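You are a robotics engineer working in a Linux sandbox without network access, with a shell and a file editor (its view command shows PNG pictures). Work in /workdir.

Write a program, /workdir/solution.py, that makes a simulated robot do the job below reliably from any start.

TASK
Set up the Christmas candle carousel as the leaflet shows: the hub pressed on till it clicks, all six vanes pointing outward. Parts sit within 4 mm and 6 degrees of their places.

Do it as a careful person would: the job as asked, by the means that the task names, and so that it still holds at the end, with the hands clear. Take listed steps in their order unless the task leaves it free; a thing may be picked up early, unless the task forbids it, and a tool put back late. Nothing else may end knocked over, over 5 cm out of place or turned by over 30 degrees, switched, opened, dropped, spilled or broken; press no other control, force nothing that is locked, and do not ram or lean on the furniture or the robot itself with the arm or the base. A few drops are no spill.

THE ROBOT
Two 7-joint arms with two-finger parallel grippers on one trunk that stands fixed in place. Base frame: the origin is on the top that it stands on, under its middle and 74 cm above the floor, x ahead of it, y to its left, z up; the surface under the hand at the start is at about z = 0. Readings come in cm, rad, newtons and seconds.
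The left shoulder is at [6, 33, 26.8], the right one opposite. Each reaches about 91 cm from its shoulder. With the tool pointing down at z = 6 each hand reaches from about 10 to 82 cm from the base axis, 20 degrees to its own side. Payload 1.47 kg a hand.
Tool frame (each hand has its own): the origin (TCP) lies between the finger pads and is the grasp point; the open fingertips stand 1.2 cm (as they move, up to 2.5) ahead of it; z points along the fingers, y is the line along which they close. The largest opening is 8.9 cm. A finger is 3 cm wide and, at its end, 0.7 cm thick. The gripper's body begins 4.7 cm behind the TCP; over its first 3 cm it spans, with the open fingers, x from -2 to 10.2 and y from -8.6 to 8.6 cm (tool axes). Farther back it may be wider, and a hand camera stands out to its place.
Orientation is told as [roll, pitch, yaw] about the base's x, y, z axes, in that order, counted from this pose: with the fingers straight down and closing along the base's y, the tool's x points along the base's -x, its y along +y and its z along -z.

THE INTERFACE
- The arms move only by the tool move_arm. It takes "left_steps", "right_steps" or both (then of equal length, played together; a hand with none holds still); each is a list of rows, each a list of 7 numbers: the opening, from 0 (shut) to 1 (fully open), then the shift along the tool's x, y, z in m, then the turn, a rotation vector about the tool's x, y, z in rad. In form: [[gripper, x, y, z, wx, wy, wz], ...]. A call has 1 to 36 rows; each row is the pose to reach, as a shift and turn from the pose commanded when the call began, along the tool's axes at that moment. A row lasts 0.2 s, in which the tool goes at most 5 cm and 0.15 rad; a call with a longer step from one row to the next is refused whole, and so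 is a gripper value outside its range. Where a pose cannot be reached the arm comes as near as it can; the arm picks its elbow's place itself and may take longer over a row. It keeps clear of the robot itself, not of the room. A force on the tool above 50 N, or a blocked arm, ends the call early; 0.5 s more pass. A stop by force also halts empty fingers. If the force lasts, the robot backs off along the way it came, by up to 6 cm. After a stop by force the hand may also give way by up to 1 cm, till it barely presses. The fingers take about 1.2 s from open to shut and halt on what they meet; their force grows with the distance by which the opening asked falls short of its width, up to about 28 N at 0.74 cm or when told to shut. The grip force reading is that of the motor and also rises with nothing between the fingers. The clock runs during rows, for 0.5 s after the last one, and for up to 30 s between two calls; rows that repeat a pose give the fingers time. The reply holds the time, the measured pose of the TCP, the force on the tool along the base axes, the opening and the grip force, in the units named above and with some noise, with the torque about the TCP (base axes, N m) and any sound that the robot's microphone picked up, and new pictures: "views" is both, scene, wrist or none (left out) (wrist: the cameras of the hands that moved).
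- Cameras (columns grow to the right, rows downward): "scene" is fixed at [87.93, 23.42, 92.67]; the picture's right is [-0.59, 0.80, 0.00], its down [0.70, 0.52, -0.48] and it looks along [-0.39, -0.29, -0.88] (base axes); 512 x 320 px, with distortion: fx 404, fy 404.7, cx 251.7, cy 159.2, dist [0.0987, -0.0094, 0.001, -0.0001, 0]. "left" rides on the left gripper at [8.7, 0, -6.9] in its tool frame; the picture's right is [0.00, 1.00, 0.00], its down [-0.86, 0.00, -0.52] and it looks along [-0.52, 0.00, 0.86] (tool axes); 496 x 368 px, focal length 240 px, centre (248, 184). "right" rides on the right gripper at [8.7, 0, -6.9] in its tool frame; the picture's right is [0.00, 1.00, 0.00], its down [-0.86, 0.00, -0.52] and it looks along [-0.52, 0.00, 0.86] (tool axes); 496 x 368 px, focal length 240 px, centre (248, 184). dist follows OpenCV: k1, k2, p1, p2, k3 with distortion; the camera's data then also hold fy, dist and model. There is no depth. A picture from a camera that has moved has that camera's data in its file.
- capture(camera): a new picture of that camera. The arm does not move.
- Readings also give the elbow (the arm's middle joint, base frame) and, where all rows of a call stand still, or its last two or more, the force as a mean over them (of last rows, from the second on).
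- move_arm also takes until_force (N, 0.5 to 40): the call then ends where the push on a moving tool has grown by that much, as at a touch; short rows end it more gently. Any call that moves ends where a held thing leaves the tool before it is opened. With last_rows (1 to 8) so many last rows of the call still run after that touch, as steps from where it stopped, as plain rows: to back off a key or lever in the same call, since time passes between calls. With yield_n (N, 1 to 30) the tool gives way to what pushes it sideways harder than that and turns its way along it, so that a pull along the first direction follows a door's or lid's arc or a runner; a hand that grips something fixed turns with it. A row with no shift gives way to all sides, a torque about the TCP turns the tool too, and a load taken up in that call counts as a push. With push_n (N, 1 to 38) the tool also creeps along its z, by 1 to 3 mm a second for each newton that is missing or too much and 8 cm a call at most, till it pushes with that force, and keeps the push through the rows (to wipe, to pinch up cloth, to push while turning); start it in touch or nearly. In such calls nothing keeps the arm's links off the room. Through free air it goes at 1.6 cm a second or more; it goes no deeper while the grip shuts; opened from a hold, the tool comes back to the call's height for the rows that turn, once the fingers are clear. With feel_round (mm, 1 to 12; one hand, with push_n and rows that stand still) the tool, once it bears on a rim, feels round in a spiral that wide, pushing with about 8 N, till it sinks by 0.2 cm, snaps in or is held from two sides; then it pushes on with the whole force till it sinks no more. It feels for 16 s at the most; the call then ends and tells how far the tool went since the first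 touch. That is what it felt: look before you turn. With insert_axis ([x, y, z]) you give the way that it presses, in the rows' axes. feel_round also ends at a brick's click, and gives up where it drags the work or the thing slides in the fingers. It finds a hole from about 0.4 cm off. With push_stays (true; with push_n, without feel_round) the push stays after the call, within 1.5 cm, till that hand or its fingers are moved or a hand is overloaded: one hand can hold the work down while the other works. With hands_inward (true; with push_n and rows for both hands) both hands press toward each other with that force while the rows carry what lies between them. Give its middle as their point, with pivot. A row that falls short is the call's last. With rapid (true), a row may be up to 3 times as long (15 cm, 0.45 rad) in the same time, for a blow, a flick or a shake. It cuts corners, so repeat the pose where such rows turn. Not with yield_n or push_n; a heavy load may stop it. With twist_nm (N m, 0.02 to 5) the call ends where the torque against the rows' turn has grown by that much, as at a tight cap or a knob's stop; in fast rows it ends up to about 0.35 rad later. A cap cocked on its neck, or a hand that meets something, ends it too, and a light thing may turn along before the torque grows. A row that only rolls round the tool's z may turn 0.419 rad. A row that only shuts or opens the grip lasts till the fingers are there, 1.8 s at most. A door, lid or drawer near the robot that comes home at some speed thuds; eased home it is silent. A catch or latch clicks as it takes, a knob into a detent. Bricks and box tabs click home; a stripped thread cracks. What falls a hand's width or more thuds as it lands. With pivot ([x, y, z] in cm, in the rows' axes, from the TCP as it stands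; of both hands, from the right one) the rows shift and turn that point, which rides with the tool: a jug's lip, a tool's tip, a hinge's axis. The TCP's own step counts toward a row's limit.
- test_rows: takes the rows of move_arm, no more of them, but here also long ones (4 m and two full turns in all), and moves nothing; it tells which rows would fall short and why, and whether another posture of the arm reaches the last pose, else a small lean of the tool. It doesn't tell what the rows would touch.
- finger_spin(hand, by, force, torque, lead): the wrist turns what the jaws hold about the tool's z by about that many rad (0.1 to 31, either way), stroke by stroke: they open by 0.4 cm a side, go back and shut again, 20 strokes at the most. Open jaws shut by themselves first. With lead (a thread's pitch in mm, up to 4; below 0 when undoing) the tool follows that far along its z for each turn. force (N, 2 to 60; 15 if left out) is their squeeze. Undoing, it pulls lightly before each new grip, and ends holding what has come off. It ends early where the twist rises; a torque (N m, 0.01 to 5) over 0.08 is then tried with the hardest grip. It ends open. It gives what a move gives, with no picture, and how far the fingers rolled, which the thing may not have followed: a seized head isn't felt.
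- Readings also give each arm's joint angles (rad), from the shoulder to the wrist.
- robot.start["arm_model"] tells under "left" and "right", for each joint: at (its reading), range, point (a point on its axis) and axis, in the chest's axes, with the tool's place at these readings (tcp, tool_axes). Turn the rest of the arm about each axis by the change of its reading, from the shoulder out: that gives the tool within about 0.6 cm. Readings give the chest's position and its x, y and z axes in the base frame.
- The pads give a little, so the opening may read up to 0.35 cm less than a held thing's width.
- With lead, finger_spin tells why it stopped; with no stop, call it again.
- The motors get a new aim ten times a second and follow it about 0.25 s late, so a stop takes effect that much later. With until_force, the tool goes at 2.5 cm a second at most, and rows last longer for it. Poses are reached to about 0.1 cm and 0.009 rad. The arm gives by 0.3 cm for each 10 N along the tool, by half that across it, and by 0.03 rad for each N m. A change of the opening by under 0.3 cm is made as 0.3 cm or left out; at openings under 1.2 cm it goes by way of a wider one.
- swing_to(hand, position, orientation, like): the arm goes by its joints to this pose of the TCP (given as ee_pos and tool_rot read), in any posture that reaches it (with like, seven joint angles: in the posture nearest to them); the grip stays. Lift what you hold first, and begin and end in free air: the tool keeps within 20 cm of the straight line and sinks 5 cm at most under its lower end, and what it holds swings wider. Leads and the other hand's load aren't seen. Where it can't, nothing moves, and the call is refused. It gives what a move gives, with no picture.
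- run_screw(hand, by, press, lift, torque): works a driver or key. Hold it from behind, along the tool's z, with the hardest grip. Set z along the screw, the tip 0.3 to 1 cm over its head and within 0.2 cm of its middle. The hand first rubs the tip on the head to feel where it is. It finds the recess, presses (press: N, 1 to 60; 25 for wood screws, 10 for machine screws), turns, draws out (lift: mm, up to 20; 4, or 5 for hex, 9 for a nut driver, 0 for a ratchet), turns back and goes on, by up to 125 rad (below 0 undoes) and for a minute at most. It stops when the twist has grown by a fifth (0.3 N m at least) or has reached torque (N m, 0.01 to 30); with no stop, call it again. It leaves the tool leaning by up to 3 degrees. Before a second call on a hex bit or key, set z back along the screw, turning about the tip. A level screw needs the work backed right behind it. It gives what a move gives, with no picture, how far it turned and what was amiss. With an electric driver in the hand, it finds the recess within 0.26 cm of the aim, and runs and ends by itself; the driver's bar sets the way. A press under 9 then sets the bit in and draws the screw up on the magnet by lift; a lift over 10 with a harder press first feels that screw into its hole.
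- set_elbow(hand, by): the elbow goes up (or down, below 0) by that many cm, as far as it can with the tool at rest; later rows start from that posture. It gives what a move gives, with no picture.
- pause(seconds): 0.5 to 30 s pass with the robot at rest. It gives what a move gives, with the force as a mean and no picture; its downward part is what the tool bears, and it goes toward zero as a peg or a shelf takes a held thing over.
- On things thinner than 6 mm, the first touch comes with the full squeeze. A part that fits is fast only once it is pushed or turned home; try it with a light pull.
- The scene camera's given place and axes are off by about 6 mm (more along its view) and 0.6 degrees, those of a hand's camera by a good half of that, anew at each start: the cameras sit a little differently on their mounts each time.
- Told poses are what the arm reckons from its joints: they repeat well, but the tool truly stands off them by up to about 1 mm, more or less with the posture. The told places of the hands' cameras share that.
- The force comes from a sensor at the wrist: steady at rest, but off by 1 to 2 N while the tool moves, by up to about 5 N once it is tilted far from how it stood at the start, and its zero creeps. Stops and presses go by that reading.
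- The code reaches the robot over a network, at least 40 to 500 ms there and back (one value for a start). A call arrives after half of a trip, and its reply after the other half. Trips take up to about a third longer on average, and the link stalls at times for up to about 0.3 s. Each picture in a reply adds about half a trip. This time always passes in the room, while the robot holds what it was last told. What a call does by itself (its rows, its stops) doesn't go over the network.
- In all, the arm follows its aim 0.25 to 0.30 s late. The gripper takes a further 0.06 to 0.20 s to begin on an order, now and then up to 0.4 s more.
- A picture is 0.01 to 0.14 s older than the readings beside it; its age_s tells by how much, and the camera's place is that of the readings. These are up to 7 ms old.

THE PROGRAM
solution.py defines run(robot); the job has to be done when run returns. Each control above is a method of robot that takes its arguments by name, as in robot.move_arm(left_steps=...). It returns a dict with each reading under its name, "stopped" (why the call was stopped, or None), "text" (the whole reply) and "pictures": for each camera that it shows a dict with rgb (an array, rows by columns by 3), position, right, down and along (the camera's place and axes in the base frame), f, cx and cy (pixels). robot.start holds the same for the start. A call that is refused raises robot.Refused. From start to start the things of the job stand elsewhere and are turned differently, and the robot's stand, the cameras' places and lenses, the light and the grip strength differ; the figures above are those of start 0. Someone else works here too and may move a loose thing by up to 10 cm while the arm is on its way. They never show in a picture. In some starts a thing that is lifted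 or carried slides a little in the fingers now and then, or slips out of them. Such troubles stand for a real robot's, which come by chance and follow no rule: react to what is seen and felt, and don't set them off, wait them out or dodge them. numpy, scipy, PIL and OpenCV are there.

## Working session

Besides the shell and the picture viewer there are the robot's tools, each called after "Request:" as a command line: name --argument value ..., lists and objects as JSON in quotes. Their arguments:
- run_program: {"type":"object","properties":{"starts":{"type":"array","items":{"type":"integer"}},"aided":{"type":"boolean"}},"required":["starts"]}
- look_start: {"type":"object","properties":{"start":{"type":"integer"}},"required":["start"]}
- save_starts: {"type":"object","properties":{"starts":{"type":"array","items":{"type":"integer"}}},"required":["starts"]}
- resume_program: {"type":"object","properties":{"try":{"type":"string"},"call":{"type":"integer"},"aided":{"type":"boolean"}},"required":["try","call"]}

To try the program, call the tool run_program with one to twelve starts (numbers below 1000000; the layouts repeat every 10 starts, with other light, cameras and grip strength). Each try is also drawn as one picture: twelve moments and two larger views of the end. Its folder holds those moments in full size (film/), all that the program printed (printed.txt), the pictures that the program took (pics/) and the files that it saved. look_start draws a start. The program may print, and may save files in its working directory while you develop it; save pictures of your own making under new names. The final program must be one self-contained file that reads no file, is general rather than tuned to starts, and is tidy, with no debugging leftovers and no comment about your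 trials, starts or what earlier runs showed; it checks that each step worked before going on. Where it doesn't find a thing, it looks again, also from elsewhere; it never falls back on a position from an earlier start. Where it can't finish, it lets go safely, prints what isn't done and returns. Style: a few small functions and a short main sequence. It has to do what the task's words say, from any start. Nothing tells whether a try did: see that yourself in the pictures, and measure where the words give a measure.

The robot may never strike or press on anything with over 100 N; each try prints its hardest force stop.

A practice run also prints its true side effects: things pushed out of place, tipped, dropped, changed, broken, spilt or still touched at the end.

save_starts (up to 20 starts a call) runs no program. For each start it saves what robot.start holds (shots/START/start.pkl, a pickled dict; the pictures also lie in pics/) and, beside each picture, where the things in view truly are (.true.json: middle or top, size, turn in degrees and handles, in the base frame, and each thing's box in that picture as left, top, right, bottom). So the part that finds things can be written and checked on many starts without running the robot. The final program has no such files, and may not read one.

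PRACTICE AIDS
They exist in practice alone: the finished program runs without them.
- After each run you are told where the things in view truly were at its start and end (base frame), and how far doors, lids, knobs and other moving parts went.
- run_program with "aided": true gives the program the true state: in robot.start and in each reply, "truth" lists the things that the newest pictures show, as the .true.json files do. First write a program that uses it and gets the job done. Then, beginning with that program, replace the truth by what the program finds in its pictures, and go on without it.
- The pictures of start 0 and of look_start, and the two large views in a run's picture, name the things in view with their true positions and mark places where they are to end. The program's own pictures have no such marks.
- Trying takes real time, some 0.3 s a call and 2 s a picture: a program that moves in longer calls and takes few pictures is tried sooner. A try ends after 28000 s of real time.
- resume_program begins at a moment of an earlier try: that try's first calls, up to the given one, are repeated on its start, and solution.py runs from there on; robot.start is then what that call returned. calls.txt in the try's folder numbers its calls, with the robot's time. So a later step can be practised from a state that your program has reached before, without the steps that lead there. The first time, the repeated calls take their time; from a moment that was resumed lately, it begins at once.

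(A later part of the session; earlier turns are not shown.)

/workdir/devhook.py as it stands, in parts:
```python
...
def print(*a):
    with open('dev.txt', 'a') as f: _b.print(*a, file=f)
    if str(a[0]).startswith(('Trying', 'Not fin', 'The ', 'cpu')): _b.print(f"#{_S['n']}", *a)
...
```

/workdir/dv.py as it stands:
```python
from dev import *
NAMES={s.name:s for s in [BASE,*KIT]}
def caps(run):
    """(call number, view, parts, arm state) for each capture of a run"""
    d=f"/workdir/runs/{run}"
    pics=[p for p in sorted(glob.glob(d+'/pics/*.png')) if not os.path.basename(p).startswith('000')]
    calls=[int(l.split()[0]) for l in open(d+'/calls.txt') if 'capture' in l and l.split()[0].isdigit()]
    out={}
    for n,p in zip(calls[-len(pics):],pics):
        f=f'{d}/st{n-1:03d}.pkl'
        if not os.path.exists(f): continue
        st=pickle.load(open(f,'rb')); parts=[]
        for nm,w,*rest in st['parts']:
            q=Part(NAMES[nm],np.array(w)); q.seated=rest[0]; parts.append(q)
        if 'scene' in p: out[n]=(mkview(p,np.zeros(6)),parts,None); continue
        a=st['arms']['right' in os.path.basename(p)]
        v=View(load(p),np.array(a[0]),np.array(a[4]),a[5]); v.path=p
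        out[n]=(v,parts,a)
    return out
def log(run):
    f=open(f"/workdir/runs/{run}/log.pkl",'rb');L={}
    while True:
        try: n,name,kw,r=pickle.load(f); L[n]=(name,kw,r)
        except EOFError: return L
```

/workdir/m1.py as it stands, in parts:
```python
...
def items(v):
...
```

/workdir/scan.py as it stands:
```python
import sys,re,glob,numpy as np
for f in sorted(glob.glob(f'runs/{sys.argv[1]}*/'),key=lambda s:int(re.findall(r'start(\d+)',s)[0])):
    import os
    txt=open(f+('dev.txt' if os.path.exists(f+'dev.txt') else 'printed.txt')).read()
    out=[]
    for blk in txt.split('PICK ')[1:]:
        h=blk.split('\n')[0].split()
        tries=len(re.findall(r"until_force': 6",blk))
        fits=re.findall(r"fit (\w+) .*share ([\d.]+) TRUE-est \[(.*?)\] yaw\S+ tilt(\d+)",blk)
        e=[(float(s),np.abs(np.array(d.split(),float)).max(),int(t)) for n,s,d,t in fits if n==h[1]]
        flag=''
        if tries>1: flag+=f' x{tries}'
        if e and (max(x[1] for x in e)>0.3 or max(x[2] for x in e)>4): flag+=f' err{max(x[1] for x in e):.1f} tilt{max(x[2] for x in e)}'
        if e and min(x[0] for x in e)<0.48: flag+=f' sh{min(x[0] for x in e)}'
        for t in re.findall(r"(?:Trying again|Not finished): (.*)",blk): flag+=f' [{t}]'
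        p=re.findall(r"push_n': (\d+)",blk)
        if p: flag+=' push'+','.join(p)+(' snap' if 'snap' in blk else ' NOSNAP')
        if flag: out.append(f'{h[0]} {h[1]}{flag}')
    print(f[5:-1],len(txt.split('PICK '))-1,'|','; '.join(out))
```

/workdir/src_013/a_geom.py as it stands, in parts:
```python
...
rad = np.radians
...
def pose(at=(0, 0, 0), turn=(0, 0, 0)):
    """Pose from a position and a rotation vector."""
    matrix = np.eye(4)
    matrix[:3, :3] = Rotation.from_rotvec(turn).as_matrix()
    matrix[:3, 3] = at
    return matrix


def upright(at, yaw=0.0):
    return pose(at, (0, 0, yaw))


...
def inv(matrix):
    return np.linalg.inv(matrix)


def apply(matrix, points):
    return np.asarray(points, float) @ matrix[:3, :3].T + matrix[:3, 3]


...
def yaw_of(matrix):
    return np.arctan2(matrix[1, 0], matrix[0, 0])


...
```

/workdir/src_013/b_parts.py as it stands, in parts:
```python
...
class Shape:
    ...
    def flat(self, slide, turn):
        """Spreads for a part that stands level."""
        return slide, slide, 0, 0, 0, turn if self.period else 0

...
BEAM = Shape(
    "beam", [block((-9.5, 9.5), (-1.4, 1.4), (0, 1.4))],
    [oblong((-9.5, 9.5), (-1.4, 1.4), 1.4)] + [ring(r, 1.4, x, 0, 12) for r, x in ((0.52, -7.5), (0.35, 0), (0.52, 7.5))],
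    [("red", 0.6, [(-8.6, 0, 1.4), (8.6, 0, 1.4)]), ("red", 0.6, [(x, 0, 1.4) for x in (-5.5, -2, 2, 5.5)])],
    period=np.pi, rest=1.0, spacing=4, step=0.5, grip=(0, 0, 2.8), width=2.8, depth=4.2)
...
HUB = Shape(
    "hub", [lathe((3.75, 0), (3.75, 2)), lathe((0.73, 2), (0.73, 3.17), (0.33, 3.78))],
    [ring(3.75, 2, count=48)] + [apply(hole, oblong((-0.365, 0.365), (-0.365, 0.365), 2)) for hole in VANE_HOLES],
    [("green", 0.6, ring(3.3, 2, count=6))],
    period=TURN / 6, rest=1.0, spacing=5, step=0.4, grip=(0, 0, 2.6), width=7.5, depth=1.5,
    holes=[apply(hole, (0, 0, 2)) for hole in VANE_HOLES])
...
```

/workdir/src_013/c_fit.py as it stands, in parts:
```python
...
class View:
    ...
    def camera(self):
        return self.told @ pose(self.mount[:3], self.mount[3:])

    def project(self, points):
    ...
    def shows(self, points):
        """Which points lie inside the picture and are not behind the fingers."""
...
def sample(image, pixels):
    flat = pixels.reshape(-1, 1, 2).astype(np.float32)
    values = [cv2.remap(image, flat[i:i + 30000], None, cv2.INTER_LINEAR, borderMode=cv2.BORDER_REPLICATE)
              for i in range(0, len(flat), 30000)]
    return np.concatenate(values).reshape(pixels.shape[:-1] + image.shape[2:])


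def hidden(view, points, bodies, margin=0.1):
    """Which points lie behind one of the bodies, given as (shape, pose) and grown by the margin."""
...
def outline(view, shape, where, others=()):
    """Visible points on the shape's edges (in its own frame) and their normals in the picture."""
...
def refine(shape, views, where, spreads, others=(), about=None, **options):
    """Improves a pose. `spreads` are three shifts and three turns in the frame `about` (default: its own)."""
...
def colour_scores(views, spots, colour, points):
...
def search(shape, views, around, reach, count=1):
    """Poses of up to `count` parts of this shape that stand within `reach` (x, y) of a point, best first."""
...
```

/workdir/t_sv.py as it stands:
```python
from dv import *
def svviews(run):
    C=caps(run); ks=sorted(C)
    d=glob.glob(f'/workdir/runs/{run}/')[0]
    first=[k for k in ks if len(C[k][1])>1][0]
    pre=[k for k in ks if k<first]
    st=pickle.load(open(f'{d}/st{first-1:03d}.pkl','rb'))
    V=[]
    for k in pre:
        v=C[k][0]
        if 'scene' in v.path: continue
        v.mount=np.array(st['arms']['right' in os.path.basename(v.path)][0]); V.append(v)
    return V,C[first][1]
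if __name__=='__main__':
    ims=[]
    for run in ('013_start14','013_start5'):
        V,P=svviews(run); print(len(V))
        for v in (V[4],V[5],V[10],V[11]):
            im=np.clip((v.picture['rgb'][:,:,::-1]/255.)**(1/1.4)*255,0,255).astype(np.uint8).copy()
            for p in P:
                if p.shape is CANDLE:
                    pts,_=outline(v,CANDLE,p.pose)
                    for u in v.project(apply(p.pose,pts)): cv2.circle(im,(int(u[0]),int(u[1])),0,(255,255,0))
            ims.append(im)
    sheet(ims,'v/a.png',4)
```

```bash
cd /workdir && python3 scan.py 014; echo; ls runs/014_start25; cat runs/014_start25/printed.txt | tail -20; cat runs/014_start25/dev.txt; tail -3 runs/014_start25/calls.txt; echo ----; sed -n '/PICK.*beam/,$p' runs/014_start20/dev.txt | cut -c1-330; echo ----;  sed -n '/PICK.*beam/,$p' runs/014_start26/dev.txt | cut -c1-300
```

```text
014_start15 17 | #28 turntable x3; #43 tree x3; #59 tree x3; #77 pillar x3; #91 pillar x3; #106 beam x4; #122 candle x3; #137 candle x3; #153 candle x3; #167 candle x3; #181 hub x4 push15 snap; #201 vane x3 err0.3 tilt5 sh0.34; #216 vane x3; #231 vane x3; #245 vane x4 sh0.44; #261 vane x4; #277 vane x9 err0.4 tilt3 sh0.32
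014_start16 17 | #28 turntable x3; #43 tree x3; #59 tree x3; #77 pillar x3; #91 pillar x3; #106 beam x4; #122 candle x3; #137 candle x3; #153 candle x3; #167 candle x3 sh0.46; #181 hub x4 push15 snap; #201 vane x5 err0.5 tilt7 sh0.3; #222 vane x3; #237 vane x3; #251 vane x3; #266 vane x3; #281 vane x4
014_start17 17 | #28 turntable x3; #43 tree x3; #59 tree x3; #77 pillar x3; #91 pillar x3; #107 beam x4; #123 candle x3; #138 candle x3; #154 candle x3; #168 candle x3; #182 hub x4 push15,25 snap; #203 vane x4; #219 vane x4; #235 vane x3; #249 vane x3; #264 vane x3; #279 vane x3
014_start18 17 | #28 turntable x3; #43 tree x4; #65 tree x3; #83 pillar x3; #97 pillar x3; #112 beam x4; #128 candle x3; #143 candle x3; #159 candle x3; #173 candle x3; #187 hub x4 push15,25 snap; #208 vane x3; #223 vane x3; #238 vane x3; #252 vane x3; #267 vane x3; #282 vane x3
014_start19 17 | #28 turntable x3; #43 tree x3; #59 tree x4; #78 pillar x3; #92 pillar x3; #108 beam x4; #124 candle x3; #139 candle x3; #155 candle x3; #169 candle x3; #183 hub x4 push15 snap; #203 vane x3; #218 vane x5; #245 vane x3; #259 vane x3; #274 vane x3; #289 vane x3 err0.4 tilt3
014_start20 7 | #28 turntable x3; #43 tree x6 err0.3 tilt1; #77 tree x3; #94 pillar x3; #108 pillar x3; #123 beam x2 [stopped in row 4 (left hand): the held thing left the tool; the commanded pose is now the measured one]; #137 beam [stopped in row 27 (right hand): the arm was blocked (upper arm on something outside); the commanded pose is now the measured one] [stopped in row 3 (right hand): the arm was blocked (upper arm on something outside); the commanded pose is now the measured one. Still to be fitted: 1 x beam, 4 x candle, 1 x hub, 6 x vane.]
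014_start21 17 | #28 turntable x3; #43 tree x3; #59 tree x3; #77 pillar x3; #91 pillar x3; #106 beam x4; #122 candle x3; #137 candle x3; #153 candle x3; #167 candle x3; #181 hub x4 push15,25 snap; #202 vane x3; #217 vane x3; #232 vane x3; #246 vane x3; #261 vane x3; #276 vane x3
014_start22 17 | #28 turntable x3; #43 tree x3; #59 tree x3; #77 pillar x3; #91 pillar x3; #107 beam x4; #123 candle x3; #138 candle x3; #154 candle x3; #168 candle x3; #182 hub x4 push15,25 snap; #203 vane x3; #218 vane x3; #233 vane x3; #247 vane x3; #262 vane x3; #277 vane x3
014_start23 17 | #28 turntable x3; #43 tree x3; #59 tree x3; #77 pillar x3; #91 pillar x3; #106 beam x4; #122 candle x3; #137 candle x3; #153 candle x3; #167 candle x3; #181 hub x4 push15 snap; #201 vane x3; #216 vane x3; #231 vane x3; #245 vane x3; #260 vane x5; #282 vane x4
014_start24 17 | #28 turntable x3; #43 tree x3; #59 tree x3; #77 pillar x3; #91 pillar x3; #106 beam x4; #122 candle x3; #137 candle x3; #153 candle x6; #185 candle x3; #199 hub x4 push15 snap; #219 vane x3; #234 vane x3; #249 vane x3; #263 vane x3; #278 vane x3; #293 vane x3
014_start25 0 | 
014_start26 11 | #28 turntable x3; #43 tree x3; #59 tree x3; #77 pillar x3; #91 pillar x3; #106 beam x2 [the fingers met something beside the beam]; #114 beam x2 [the fingers met something beside the beam]; #122 beam err11.9 tilt0 sh0.29 [the beam has moved]; #128 beam x2 [the fingers met something beside the beam]; #136 beam x2 err0.9 tilt0 [the fingers met something beside the beam]; #144 beam err12.8 tilt0 sh0.28 [the beam has moved] [a beam could not be fitted. Still to be fitted: 1 x beam, 4 x candle, 1 x hub, 6 x vane.]

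calls.txt
dev.txt
film
film.png
log.pkl
pics
printed.txt
solution.py
st003.pkl
st005.pkl
st007.pkl
st009.pkl
st011.pkl
st013.pkl
st016.pkl
st018.pkl
st020.pkl
st022.pkl
st024.pkl
st026.pkl
calib left [-0.35 -0.28 -0.31 -0.49 -0.21  0.27] [ 46.86 -13.52   1.  ] yaw-0.0 tilt[-0.1 -0. ]
calib right [ 0.04  0.13 -0.21 -0.25  0.17  0.09] [ 46.88 -13.43   1.  ] yaw-0.0 tilt[-0.1  0. ]
25 51.8 s capture
26 54.8 s move_arm
27 54.8 s capture
----
PICK #123 beam left [60.8  15.52  1.  ] yaw90.1 tilt[0. 0.]
   #125 t324 l {'until_force': 8} [60.81, 15.57, 9.73] F[-0.4, 0.2, 0.5] g4.37 el[22.8, 24.81, 49.9] j7 -1.361 
  #126 fit beam [60.77 15.48  1.  ] yaw90.1 tilt[0. 0.] moved[-0.04  0.02  0.  ] [0.  0.  0.1] share 0.94 TRUE-est [ 0.03  0.02 -0.  ] yaw90.0 tilt0
   #127 t326 l {'until_force': 6} [60.72, 15.48, 7.81] F[0.0, -0.2, 0.5] g4.37 el[23.4, 24.52, 49.38] j7 -1.365 
   #128 t329 l {'until_force': 6} [60.72, 15.54, 3.83] F[-0.4, -0.1, 0.7] g4.37 el[24.9, 24.01, 48.0] j7 -1.375 
   #131 t334 l {} [59.45, 13.46, 12.86] F[-0.4, 0.0, 0.7] g0.0 el[21.29, 25.2, 51.1] j7 -1.29 stopped in row 4 (left hand): the held thing left the tool; the commanded pose is now the measured one
Trying again: stopped in row 4 (left hand): the held thing left the tool; the commanded pose is now the measured one
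  release #132 at [59.43 13.43 10.01] yaw90.2 tilt[ 0.3 -0.1]
  relocated #136 beam [71.04 -0.66  1.  ] yaw90.2 tilt[0. 0.] TRUE-est [-9.94 16.06  0.  ] yaw90.0 tilt0
PICK #137 beam right [71.04 -0.66  1.  ] yaw-89.8 tilt[0. 0.]
   #138 t353 r {} [69.7, -2.43, 12.93] F[0.1, 0.3, 0.9] g4.37 el[31.2, -21.1, 37.33] j7 -1.052 right hand out of reach, approached as far as the arm can: row 27 (row 27: the arm is stretched; short by 1.1 cm and 0.035 rad) | the right upper arm leant on something, up to 46 N | hardest press of base, trunk or arm so far: 43 N | s
Trying again: stopped in row 27 (right hand): the arm was blocked (upper arm on something outside); the commanded pose is now the measured one
   #139 t356 r {'until_force': 8} [69.78, -2.52, 17.06] F[0.0, 0.1, 0.3] g4.37 el[31.59, -20.9, 35.98] j7 -1.054 the right upper arm leant on something, up to 26 N | hardest press of base, trunk or arm so far: 43 N | stops so far: 1
   #140 t358 r {} [68.98, -2.34, 18.46] F[-0.1, 0.2, 0.1] g4.37 el[30.79, -21.0, 38.1] j7 -1.002 right hand out of reach, approached as far as the arm can: row 3 (row 3: the arm is stretched; short by 0.9 cm and 0.122 rad) | the right upper arm leant on something, up to 56 N | hardest press of base, trunk or arm so far: 54 N | s
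Not finished: stopped in row 3 (right hand): the arm was blocked (upper arm on something outside); the commanded pose is now the measured one. Still to be fitted: 1 x beam, 4 x candle, 1 x hub, 6 x vane.
   #141 t363 r {} [44.03, -42.98, 29.97] F[0.1, 0.3, 0.2] g4.37 el[2.0, -34.9, 56.21] j7 -0.175 hardest press of base, trunk or arm so far: 54 N | stops so far: 2
cpu 42.433288739
----
PICK #106 beam left [60.79 15.44  1.  ] yaw89.9 tilt[0. 0.]
   #108 t322 l {'until_force': 8} [60.77, 15.42, 9.79] F[0.1, -0.3, 0.1] g4.39 el[23.7, 27.79, 50.11] j7 -1.253 
  #109 fit beam [60.79 15.43  1.  ] yaw89.9 tilt[0. 0.] moved[-0.02 -0.    0.  ] [0.  0.  0.1] share 0.97 TRUE-est [0.01 0.07 0.  ] yaw90.0 tilt0
   #110 t324 l {'until_force': 6} [60.74, 15.44, 7.81] F[0.3, 0.0, 0.4] g4.37 el[24.4, 27.6, 49.5] j7 -1.244 
   #111 t327 l {'until_force': 6} [60.86, 15.44, 4.78] F[0.5, 0.0, 0.7] g4.37 el[25.7, 27.31, 48.41] j7 -1.241 stopped in row 9 (left hand): touch
Trying again: the fingers met something beside the beam
   #112 t330 l {'until_force': 8} [60.75, 15.41, 8.73] F[0.0, 0.0, -0.3] g4.39 el[24.1, 27.68, 49.8] j7 -1.241 
  relocated #114 beam [57.47  7.92  1.  ] yaw91.0 tilt[0. 0.] TRUE-est [0.03 0.08 0.  ] yaw91.0 tilt0
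PICK #114 beam left [57.47  7.92  1.  ] yaw91.0 tilt[0. 0.]
   #116 t341 l {'until_force': 8} [57.49, 7.92, 9.78] F[0.2, -0.2, 0.4] g4.39 el[22.79, 25.6, 50.21] j7 -1.068 
  #117 fit beam [57.49  7.95  1.  ] yaw91.0 tilt[0. 0.] moved[ 0.03 -0.02  0.  ] [ 0.  0. -0.] share 0.97 TRUE-est [0.01 0.05 0.  ] yaw91.0 tilt0
   #118 t344 l {'until_force': 6} [57.51, 7.91, 7.79] F[0.2, -0.2, 0.2] g4.39 el[23.5, 25.39, 49.58] j7 -1.065 
   #119 t346 l {'until_force': 6} [57.54, 7.92, 4.59] F[-0.3, 0.2, 1.0] g4.39 el[24.7, 24.92, 48.5] j7 -1.061 stopped in row 9 (left hand): touch
Trying again: the fingers met something beside the beam
   #120 t349 l {'until_force': 8} [57.54, 7.94, 8.56] F[0.2, 0.0, 0.2] g4.39 el[23.3, 25.59, 49.88] j7 -1.063 
  relocated #122 beam [65.02 20.    1.  ] yaw90.0 tilt[0. 0.] TRUE-est [ -7.52 -12.     0.  ] yaw91.0 tilt0
PICK #122 beam left [65.02 20.    1.  ] yaw90.0 tilt[0. 0.]
   #124 t360 l {'until_force': 8} [64.99, 19.97, 9.76] F[0.2, 0.2, 0.2] g4.39 el[26.1, 28.91, 48.28] j7 -1.339 
  #125 fit beam [65.   19.95  1.  ] yaw89.9 tilt[0. 0.] moved[-0.05  0.02  0.  ] [ 0.   0.  -0.1] share 0.29 TRUE-est [ -7.5  -11.95   0.  ] yaw91.0 tilt0
Trying again: the beam has moved
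   #126 t363 l {'until_force': 8} [64.99, 20.01, 13.79] F[0.2, 0.1, 0.2] g4.39 el[24.99, 29.21, 49.38] j7 -1.339 
  relocated #128 beam [57.48  7.91  1.  ] yaw90.9 tilt[0. 0.] TRUE-est [0.02 0.09 0.  ] yaw91.0 tilt0
PICK #128 beam left [57.48  7.91  1.  ] yaw90.9 tilt[0. 0.]
   #130 t374 l {'until_force': 8} [57.41, 7.94, 9.77] F[0.0, -0.4, 0.3] g4.37 el[22.8, 25.81, 50.31] j7 -1.073 
  #131 fit beam [57.48  7.94  1.  ] yaw91.0 tilt[0. 0.] moved[0.03 0.   0.  ] [0.  0.  0.1] share 0.97 TRUE-est [0.02 0.06 0.  ] yaw91.0 tilt0
   #132 t377 l {'until_force': 6} [57.48, 7.92, 7.8] F[0.2, 0.0, 0.1] g4.37 el[23.49, 25.5, 49.71] j7 -1.072 
   #133 t380 l {'until_force': 6} [57.53, 8.01, 4.59] F[-0.2, -0.3, 1.0] g4.39 el[24.69, 25.1, 48.51] j7 -1.068 stopped in row 9 (left hand): touch
Trying again: the fingers met something beside the beam
   #134 t382 l {'until_force': 8} [57.49, 7.98, 8.63] F[0.0, 0.0, 0.1] g4.39 el[23.3, 25.7, 49.91] j7 -1.07 
  relocated #136 beam [57.46  8.95  1.  ] yaw91.1 tilt[0. 0.] TRUE-est [ 0.04 -0.95  0.  ] yaw91.0 tilt0
PICK #136 beam left [57.46  8.95  1.  ] yaw91.1 tilt[0. 0.]
   #138 t393 l {'until_force': 8} [57.47, 8.9, 9.78] F[0.0, 0.1, 0.1] g4.37 el[22.69, 26.09, 50.5] j7 -1.087 
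  #139 fit beam [57.47  8.93  1.  ] yaw91.0 tilt[0. 0.] moved[-0.02 -0.01  0.  ] [ 0.   0.  -0.1] share 0.65 TRUE-est [ 0.03 -0.93  0.  ] yaw91.0 tilt0
   #140 t396 l {'until_force': 6} [57.43, 8.92, 7.76] F[0.1, -0.3, 0.2] g4.39 el[23.3, 25.81, 49.92] j7 -1.086 
   #141 t398 l {'until_force': 6} [57.53, 8.92, 4.56] F[-0.6, 0.6, 1.3] g4.39 el[24.69, 25.3, 48.7] j7 -1.082 stopped in row 9 (left hand): touch
Trying again: the fingers met something beside the beam
   #142 t401 l {'until_force': 8} [57.5, 8.91, 8.55] F[0.0, -0.2, 0.0] g4.39 el[23.1, 25.99, 50.1] j7 -1.082 
  relocated #144 beam [65.02 20.92  1.  ] yaw90.0 tilt[0. 0.] TRUE-est [ -7.52 -12.92   0.  ] yaw91.0 tilt0
PICK #144 beam left [65.02 20.92  1.  ] yaw90.0 tilt[0. 0.]
   #146 t412 l {'until_force': 8} [65.0, 20.93, 9.78] F[-0.1, -0.1, 0.2] g4.37 el[26.1, 29.3, 48.4] j7 -1.36 
  #147 fit beam [65.01 20.84  1.  ] yaw89.9 tilt[0. 0.] moved[-0.08  0.01  0.  ] [ 0.  0. -0.] share 0.28 TRUE-est [ -7.51 -12.84   0.  ] yaw91.0 tilt0
Trying again: the beam has moved
   #148 t416 l {'until_force': 8} [64.93, 20.95, 13.77] F[0.0, -0.2, 0.0] g4.39 el[24.91, 29.51, 49.5] j7 -1.358 
  relocated #150 beam [57.49  7.88  1.  ] yaw90.7 tilt[0. 0.] TRUE-est [0.01 0.12 0.  ] yaw91.0 tilt0
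Not finished: a beam could not be fitted. Still to be fitted: 1 x beam, 4 x candle, 1 x hub, 6 x vane.
cpu 43.952668401
```

View /workdir/runs/014_start26/film.png

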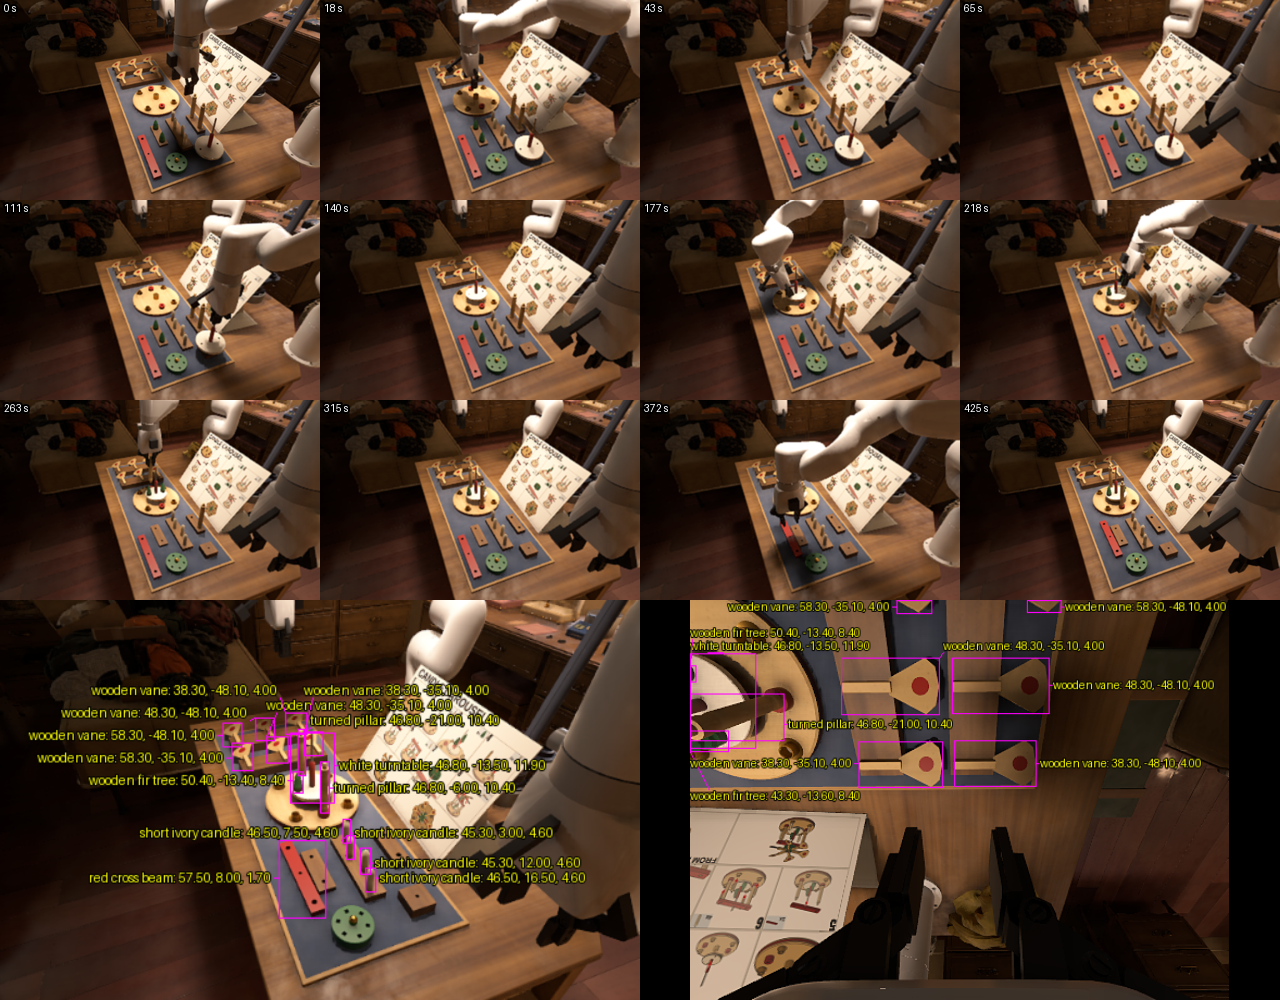

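```bash
cd /workdir && cat > t_rel.py <<'E'
from dv import *
ims=[]
for run,ns in(('014_start26',(114,122,136,144)),('014_start20',(136,126))):
    C=caps(run)
    for n in ns:
        v,parts,a=C[n]; b=[p for p in parts if p.shape is BEAM][0]
        F=search(BEAM,[v],b.pose[:2,3],(14,14),3)
        im=v.picture['rgb'][:,:,::-1].copy()
        for w in F:
            _,sh=refine(BEAM,[v],w,BEAM.flat(.1,.01)); spot=np.array([[*w[:3,3],yaw_of(w)]])
            P=apply(w,BEAM.probes[1][2]); hue=sample(v.hue,v.project(P)).mean(0)
            print(run,n,w[:2,3],round(np.degrees(yaw_of(w))),round(sh,2),[colour_scores([v],spot,c,p).round(2) for c,_,p in BEAM.probes],hue)
            for u in v.project(apply(w,outline(v,BEAM,w)[0]))[::3]: cv2.circle(im,tuple(u.astype(int).tolist()),0,(255,255,0),-1)
        ims.append(im)
cv2.imwrite('v/a.png',np.vstack([np.hstack(ims[:3]),np.hstack(ims[3:])]))
E
python3 t_rel.py; cat t_sv3.py; ls -la runs/014_start25/printed.txt; free -m
```

```text
014_start26 114 [57.474  7.92 ] 91 0.97 [array([1.]), array([1.])] [0.596 0.12 ]
014_start26 114 [71.109  8.047] 90 0.43 [array([1.]), array([1.])] [0.786 0.396]
014_start26 114 [71.135  2.142] 90 0.41 [array([1.]), array([1.])] [0.854 0.391]
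014_start26 122 [65.022 19.998] 90 0.36 [array([1.]), array([0.96])] [0.626 0.708]
014_start26 122 [57.428  9.442] 91 0.63 [array([0.5]), array([0.59])] [0.605 0.109]
014_start26 136 [57.462  8.949] 91 0.66 [array([0.73]), array([0.61])] [0.609 0.13 ]
014_start26 136 [65.873 19.357] 90 0.36 [array([0.92]), array([0.87])] [0.608 0.842]
014_start26 144 [65.018 20.924] 90 0.34 [array([1.]), array([1.])] [0.666 0.735]
014_start26 144 [57.103  7.947] 88 0.76 [array([1.]), array([0.53])] [0.563 0.123]
014_start20 136 [71.044 -0.657] 90 0.69 [array([1.]), array([1.])] [0.581 0.4  ]
014_start20 136 [70.976 11.115] 90 0.58 [array([0.5]), array([0.54])] [0.517 0.383]
014_start20 126 [60.769 17.961] 90 0.62 [array([0.69]), array([1.])] [1.223 0.326]
from t_sv import *
from t_find import TR
import time
RUNS=sorted(os.path.basename(d) for a in sys.argv[1:] for d in glob.glob(f'runs/{a}*'))
for run in RUNS:
    V,P=svviews(run); dx=5*(int(run.split('start')[1])%10 in(1,9)); t=time.time(); o=[]
    for S,c in KIT.items():
        r=search(S,V,(46.8+dx,-13.5),(22,50),c+1); m=[]
        for w in r:
            e=min(np.hypot(w[0,3]-x-dx,w[1,3]-y) for x,y in TR[S.name]); sp=np.array([[*w[:3,3],yaw_of(w)]])
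            sh=refine(S,V,w,S.flat(.1,.01))[1]; m.append((e,sh,sh*np.prod([colour_scores(V,sp,cc,p) for cc,_,p in S.probes])))
        ok=len(m)>=c and all(x[0]<.35 for x in m[:c])
        o.append(f"{S.name[:3]}{'' if ok else ' BAD'} {min(x[1] for x in m[:c]):.2f}/{min(x[2] for x in m[:c]):.2f}"+(f">{m[c][2]:.2f}" if len(m)>c else '') if m else S.name+' NONE')
    print(run,round(time.time()-t),' '.join(o),flush=True)
-rw-r--r-- 1 agent agent 0 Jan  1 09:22 runs/014_start25/printed.txt
               total        used        free      shared  buff/cache   available
Mem:            3984         506        3349          13         350        3477
Swap:              0           0           0
```

View /workdir/v/a.png

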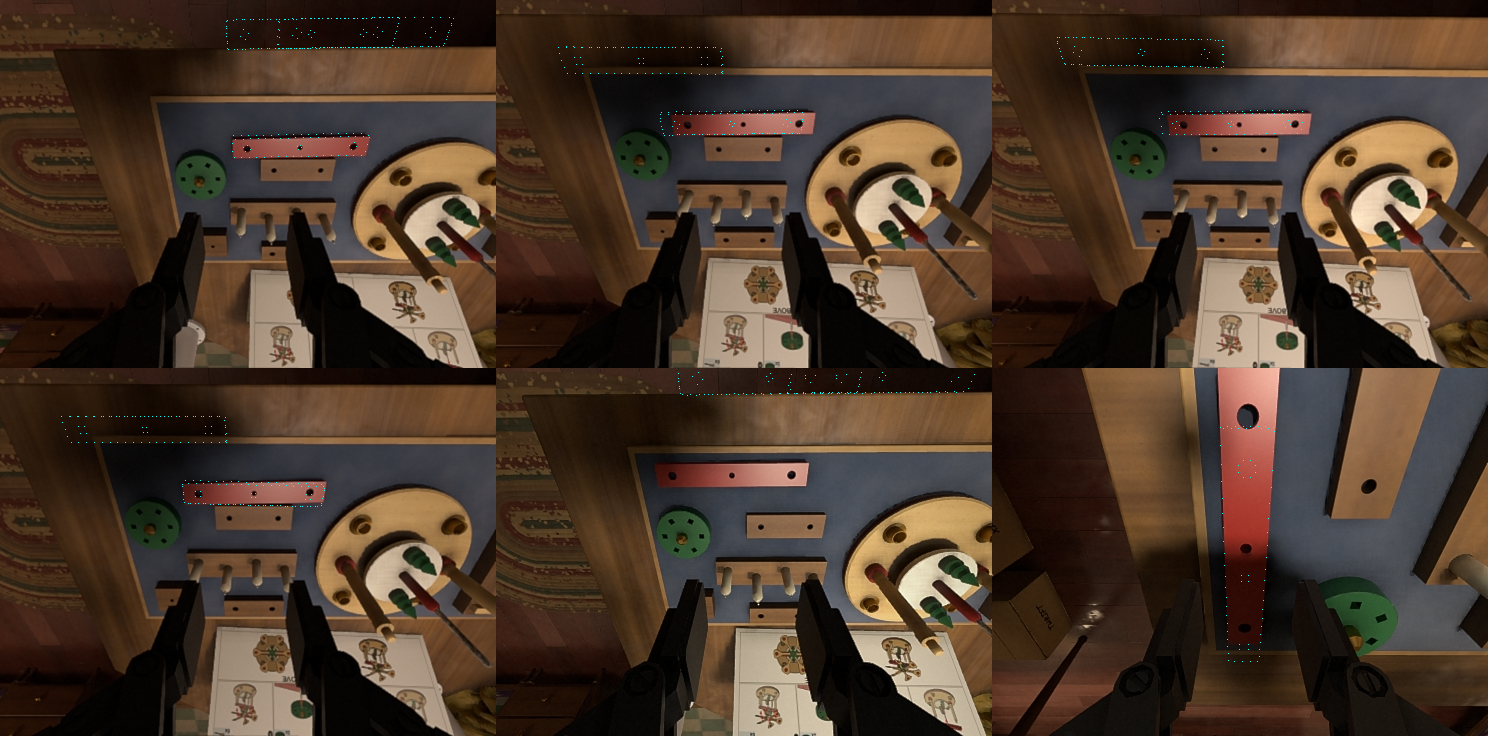

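```bash
cd /workdir && cat > t_col.py <<'E'
from dv import *
import collections
H=collections.defaultdict(list)
for d in sorted(glob.glob('runs/01[34]*')):
    run=os.path.basename(d); C=caps(run)
    if max(C)<100: continue
    ns=sorted(C); ref=C[[n for n in ns if n>28][0]][1]; mounts={}
    for n in ns[::-1]:
        v,parts,a=C[n]
        if a is not None: mounts.setdefault('right' in v.path,v.mount)
    for n in ns:
        v,parts,a=C[n]
        if a is None or (n>100 and run not in('014_start20','014_start26')): continue
        v.mount=mounts['right' in v.path]
        for S in(BEAM,HUB):
            w=[p for p in ref if p.shape is S][0].pose
            if n>100 and S is BEAM:
                if run=='014_start26' and n>112: w=upright((57.5,8,1),rad(91))
                elif n!=136: continue
            P=apply(w,np.vstack([p[2] for p in S.probes])); P=P[v.shows(P)&~hidden(v,P,[(p.shape,p.pose) for p in (parts if n>28 else ref) if p.shape is not S],.5)]
            if len(P) and (apply(inv(v.camera()),P)[:,2]>5).all(): H[S.name,run]+=list(sample(v.hue,v.project(P)))
for k,h in sorted(H.items()):
    h=np.array(h);print(k,len(h),np.percentile(h[:,0],[1,10,50,90]).round(2),np.percentile(h[:,1],[2,50,90,98]).round(2))
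E
timeout 550 python3 t_col.py
```

```text
('beam', '013_start10') 40 [0.45 0.62 1.23 1.43] [0.14 0.34 0.47 0.53]
('beam', '013_start11') 42 [0.54 0.77 1.29 1.4 ] [0.18 0.33 0.43 0.48]
('beam', '013_start12') 41 [0.49 0.67 1.27 1.33] [0.1  0.3  0.34 0.35]
('beam', '013_start13') 40 [0.51 0.72 1.28 1.36] [0.15 0.36 0.41 0.43]
('beam', '013_start14') 41 [0.41 0.64 1.22 1.36] [0.05 0.25 0.35 0.41]
('beam', '013_start3') 46 [0.5  0.81 1.27 1.35] [0.12 0.32 0.38 0.43]
('beam', '013_start4') 44 [0.51 0.8  1.29 1.37] [0.16 0.34 0.42 0.49]
('beam', '013_start5') 41 [0.5  0.7  1.31 1.38] [0.13 0.34 0.41 0.42]
('beam', '013_start6') 41 [0.45 0.62 1.23 1.32] [0.12 0.33 0.39 0.4 ]
('beam', '013_start7') 41 [0.54 0.74 1.29 1.4 ] [0.11 0.33 0.38 0.39]
('beam', '013_start8') 39 [0.51 0.69 1.29 1.39] [0.13 0.34 0.41 0.43]
('beam', '013_start9') 39 [0.48 0.68 1.27 1.38] [0.13 0.33 0.42 0.47]
('beam', '014_start15') 39 [0.57 0.75 1.25 1.35] [0.15 0.34 0.39 0.43]
('beam', '014_start16') 43 [0.54 0.8  1.32 1.4 ] [0.15 0.36 0.43 0.48]
('beam', '014_start17') 45 [0.48 0.79 1.27 1.34] [0.14 0.32 0.4  0.42]
('beam', '014_start18') 44 [0.47 0.75 1.26 1.32] [0.08 0.31 0.38 0.42]
('beam', '014_start19') 45 [0.43 0.73 1.24 1.32] [0.11 0.31 0.34 0.36]
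('beam', '014_start20') 45 [0.31 0.51 1.2  1.31] [0.11 0.32 0.38 0.41]
('beam', '014_start21') 43 [0.5  0.78 1.29 1.42] [0.14 0.34 0.4  0.44]
('beam', '014_start22') 46 [0.49 0.76 1.29 1.41] [0.15 0.37 0.41 0.48]
('beam', '014_start23') 40 [0.53 0.76 1.27 1.36] [0.14 0.34 0.4  0.42]
('beam', '014_start24') 42 [0.57 0.79 1.3  1.42] [0.15 0.35 0.42 0.47]
('beam', '014_start26') 101 [0.41 0.48 1.01 1.36] [0.11 0.21 0.35 0.51]
('hub', '013_start10') 43 [-0.55 -0.54 -0.33 -0.1 ] [0.28 0.65 0.82 0.99]
('hub', '013_start11') 44 [-0.57 -0.54 -0.38 -0.03] [0.32 0.6  0.81 0.92]
('hub', '013_start12') 45 [-0.62 -0.61 -0.44  0.01] [0.26 0.58 0.79 0.85]
('hub', '013_start13') 39 [-0.56 -0.52 -0.35 -0.07] [0.31 0.61 0.81 0.94]
('hub', '013_start14') 35 [-0.65 -0.59 -0.42 -0.13] [0.19 0.55 0.7  1.03]
('hub', '013_start3') 47 [-0.59 -0.56 -0.41 -0.12] [0.28 0.6  0.82 0.98]
('hub', '013_start4') 40 [-0.59 -0.48 -0.37 -0.04] [0.33 0.57 0.85 1.  ]
('hub', '013_start5') 37 [-0.54 -0.5  -0.37  0.06] [0.31 0.59 0.78 0.93]
('hub', '013_start6') 41 [-0.65 -0.61 -0.45 -0.14] [0.26 0.62 0.82 0.91]
('hub', '013_start7') 38 [-0.5  -0.47 -0.31  0.03] [0.26 0.62 0.8  0.86]
('hub', '013_start8') 41 [-0.57 -0.51 -0.33 -0.06] [0.27 0.61 0.89 1.02]
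('hub', '013_start9') 43 [-0.56 -0.52 -0.39 -0.08] [0.27 0.62 0.73 1.  ]
('hub', '014_start15') 37 [-0.48 -0.47 -0.38  0.07] [0.3  0.6  0.79 0.93]
('hub', '014_start16') 43 [-0.57 -0.53 -0.33 -0.07] [0.33 0.6  0.86 1.03]
('hub', '014_start17') 45 [-0.64 -0.57 -0.41 -0.09] [0.31 0.59 0.84 0.99]
('hub', '014_start18') 43 [-0.6  -0.58 -0.42 -0.12] [0.29 0.6  0.84 0.91]
('hub', '014_start19') 46 [-0.64 -0.57 -0.45 -0.15] [0.28 0.58 0.8  0.99]
('hub', '014_start20') 45 [-0.62 -0.6  -0.44  0.04] [0.27 0.6  0.78 1.03]
('hub', '014_start21') 45 [-0.55 -0.5  -0.37 -0.07] [0.31 0.64 0.86 1.  ]
('hub', '014_start22') 43 [-0.6  -0.57 -0.36  0.18] [0.29 0.63 0.89 0.96]
('hub', '014_start23') 41 [-0.6  -0.55 -0.36  0.23] [0.31 0.6  0.78 0.96]
('hub', '014_start24') 39 [-0.6  -0.5  -0.33  0.05] [0.32 0.57 0.82 0.91]
('hub', '014_start26') 102 [-0.58 -0.55 -0.45 -0.18] [0.29 0.58 0.79 0.94]
```

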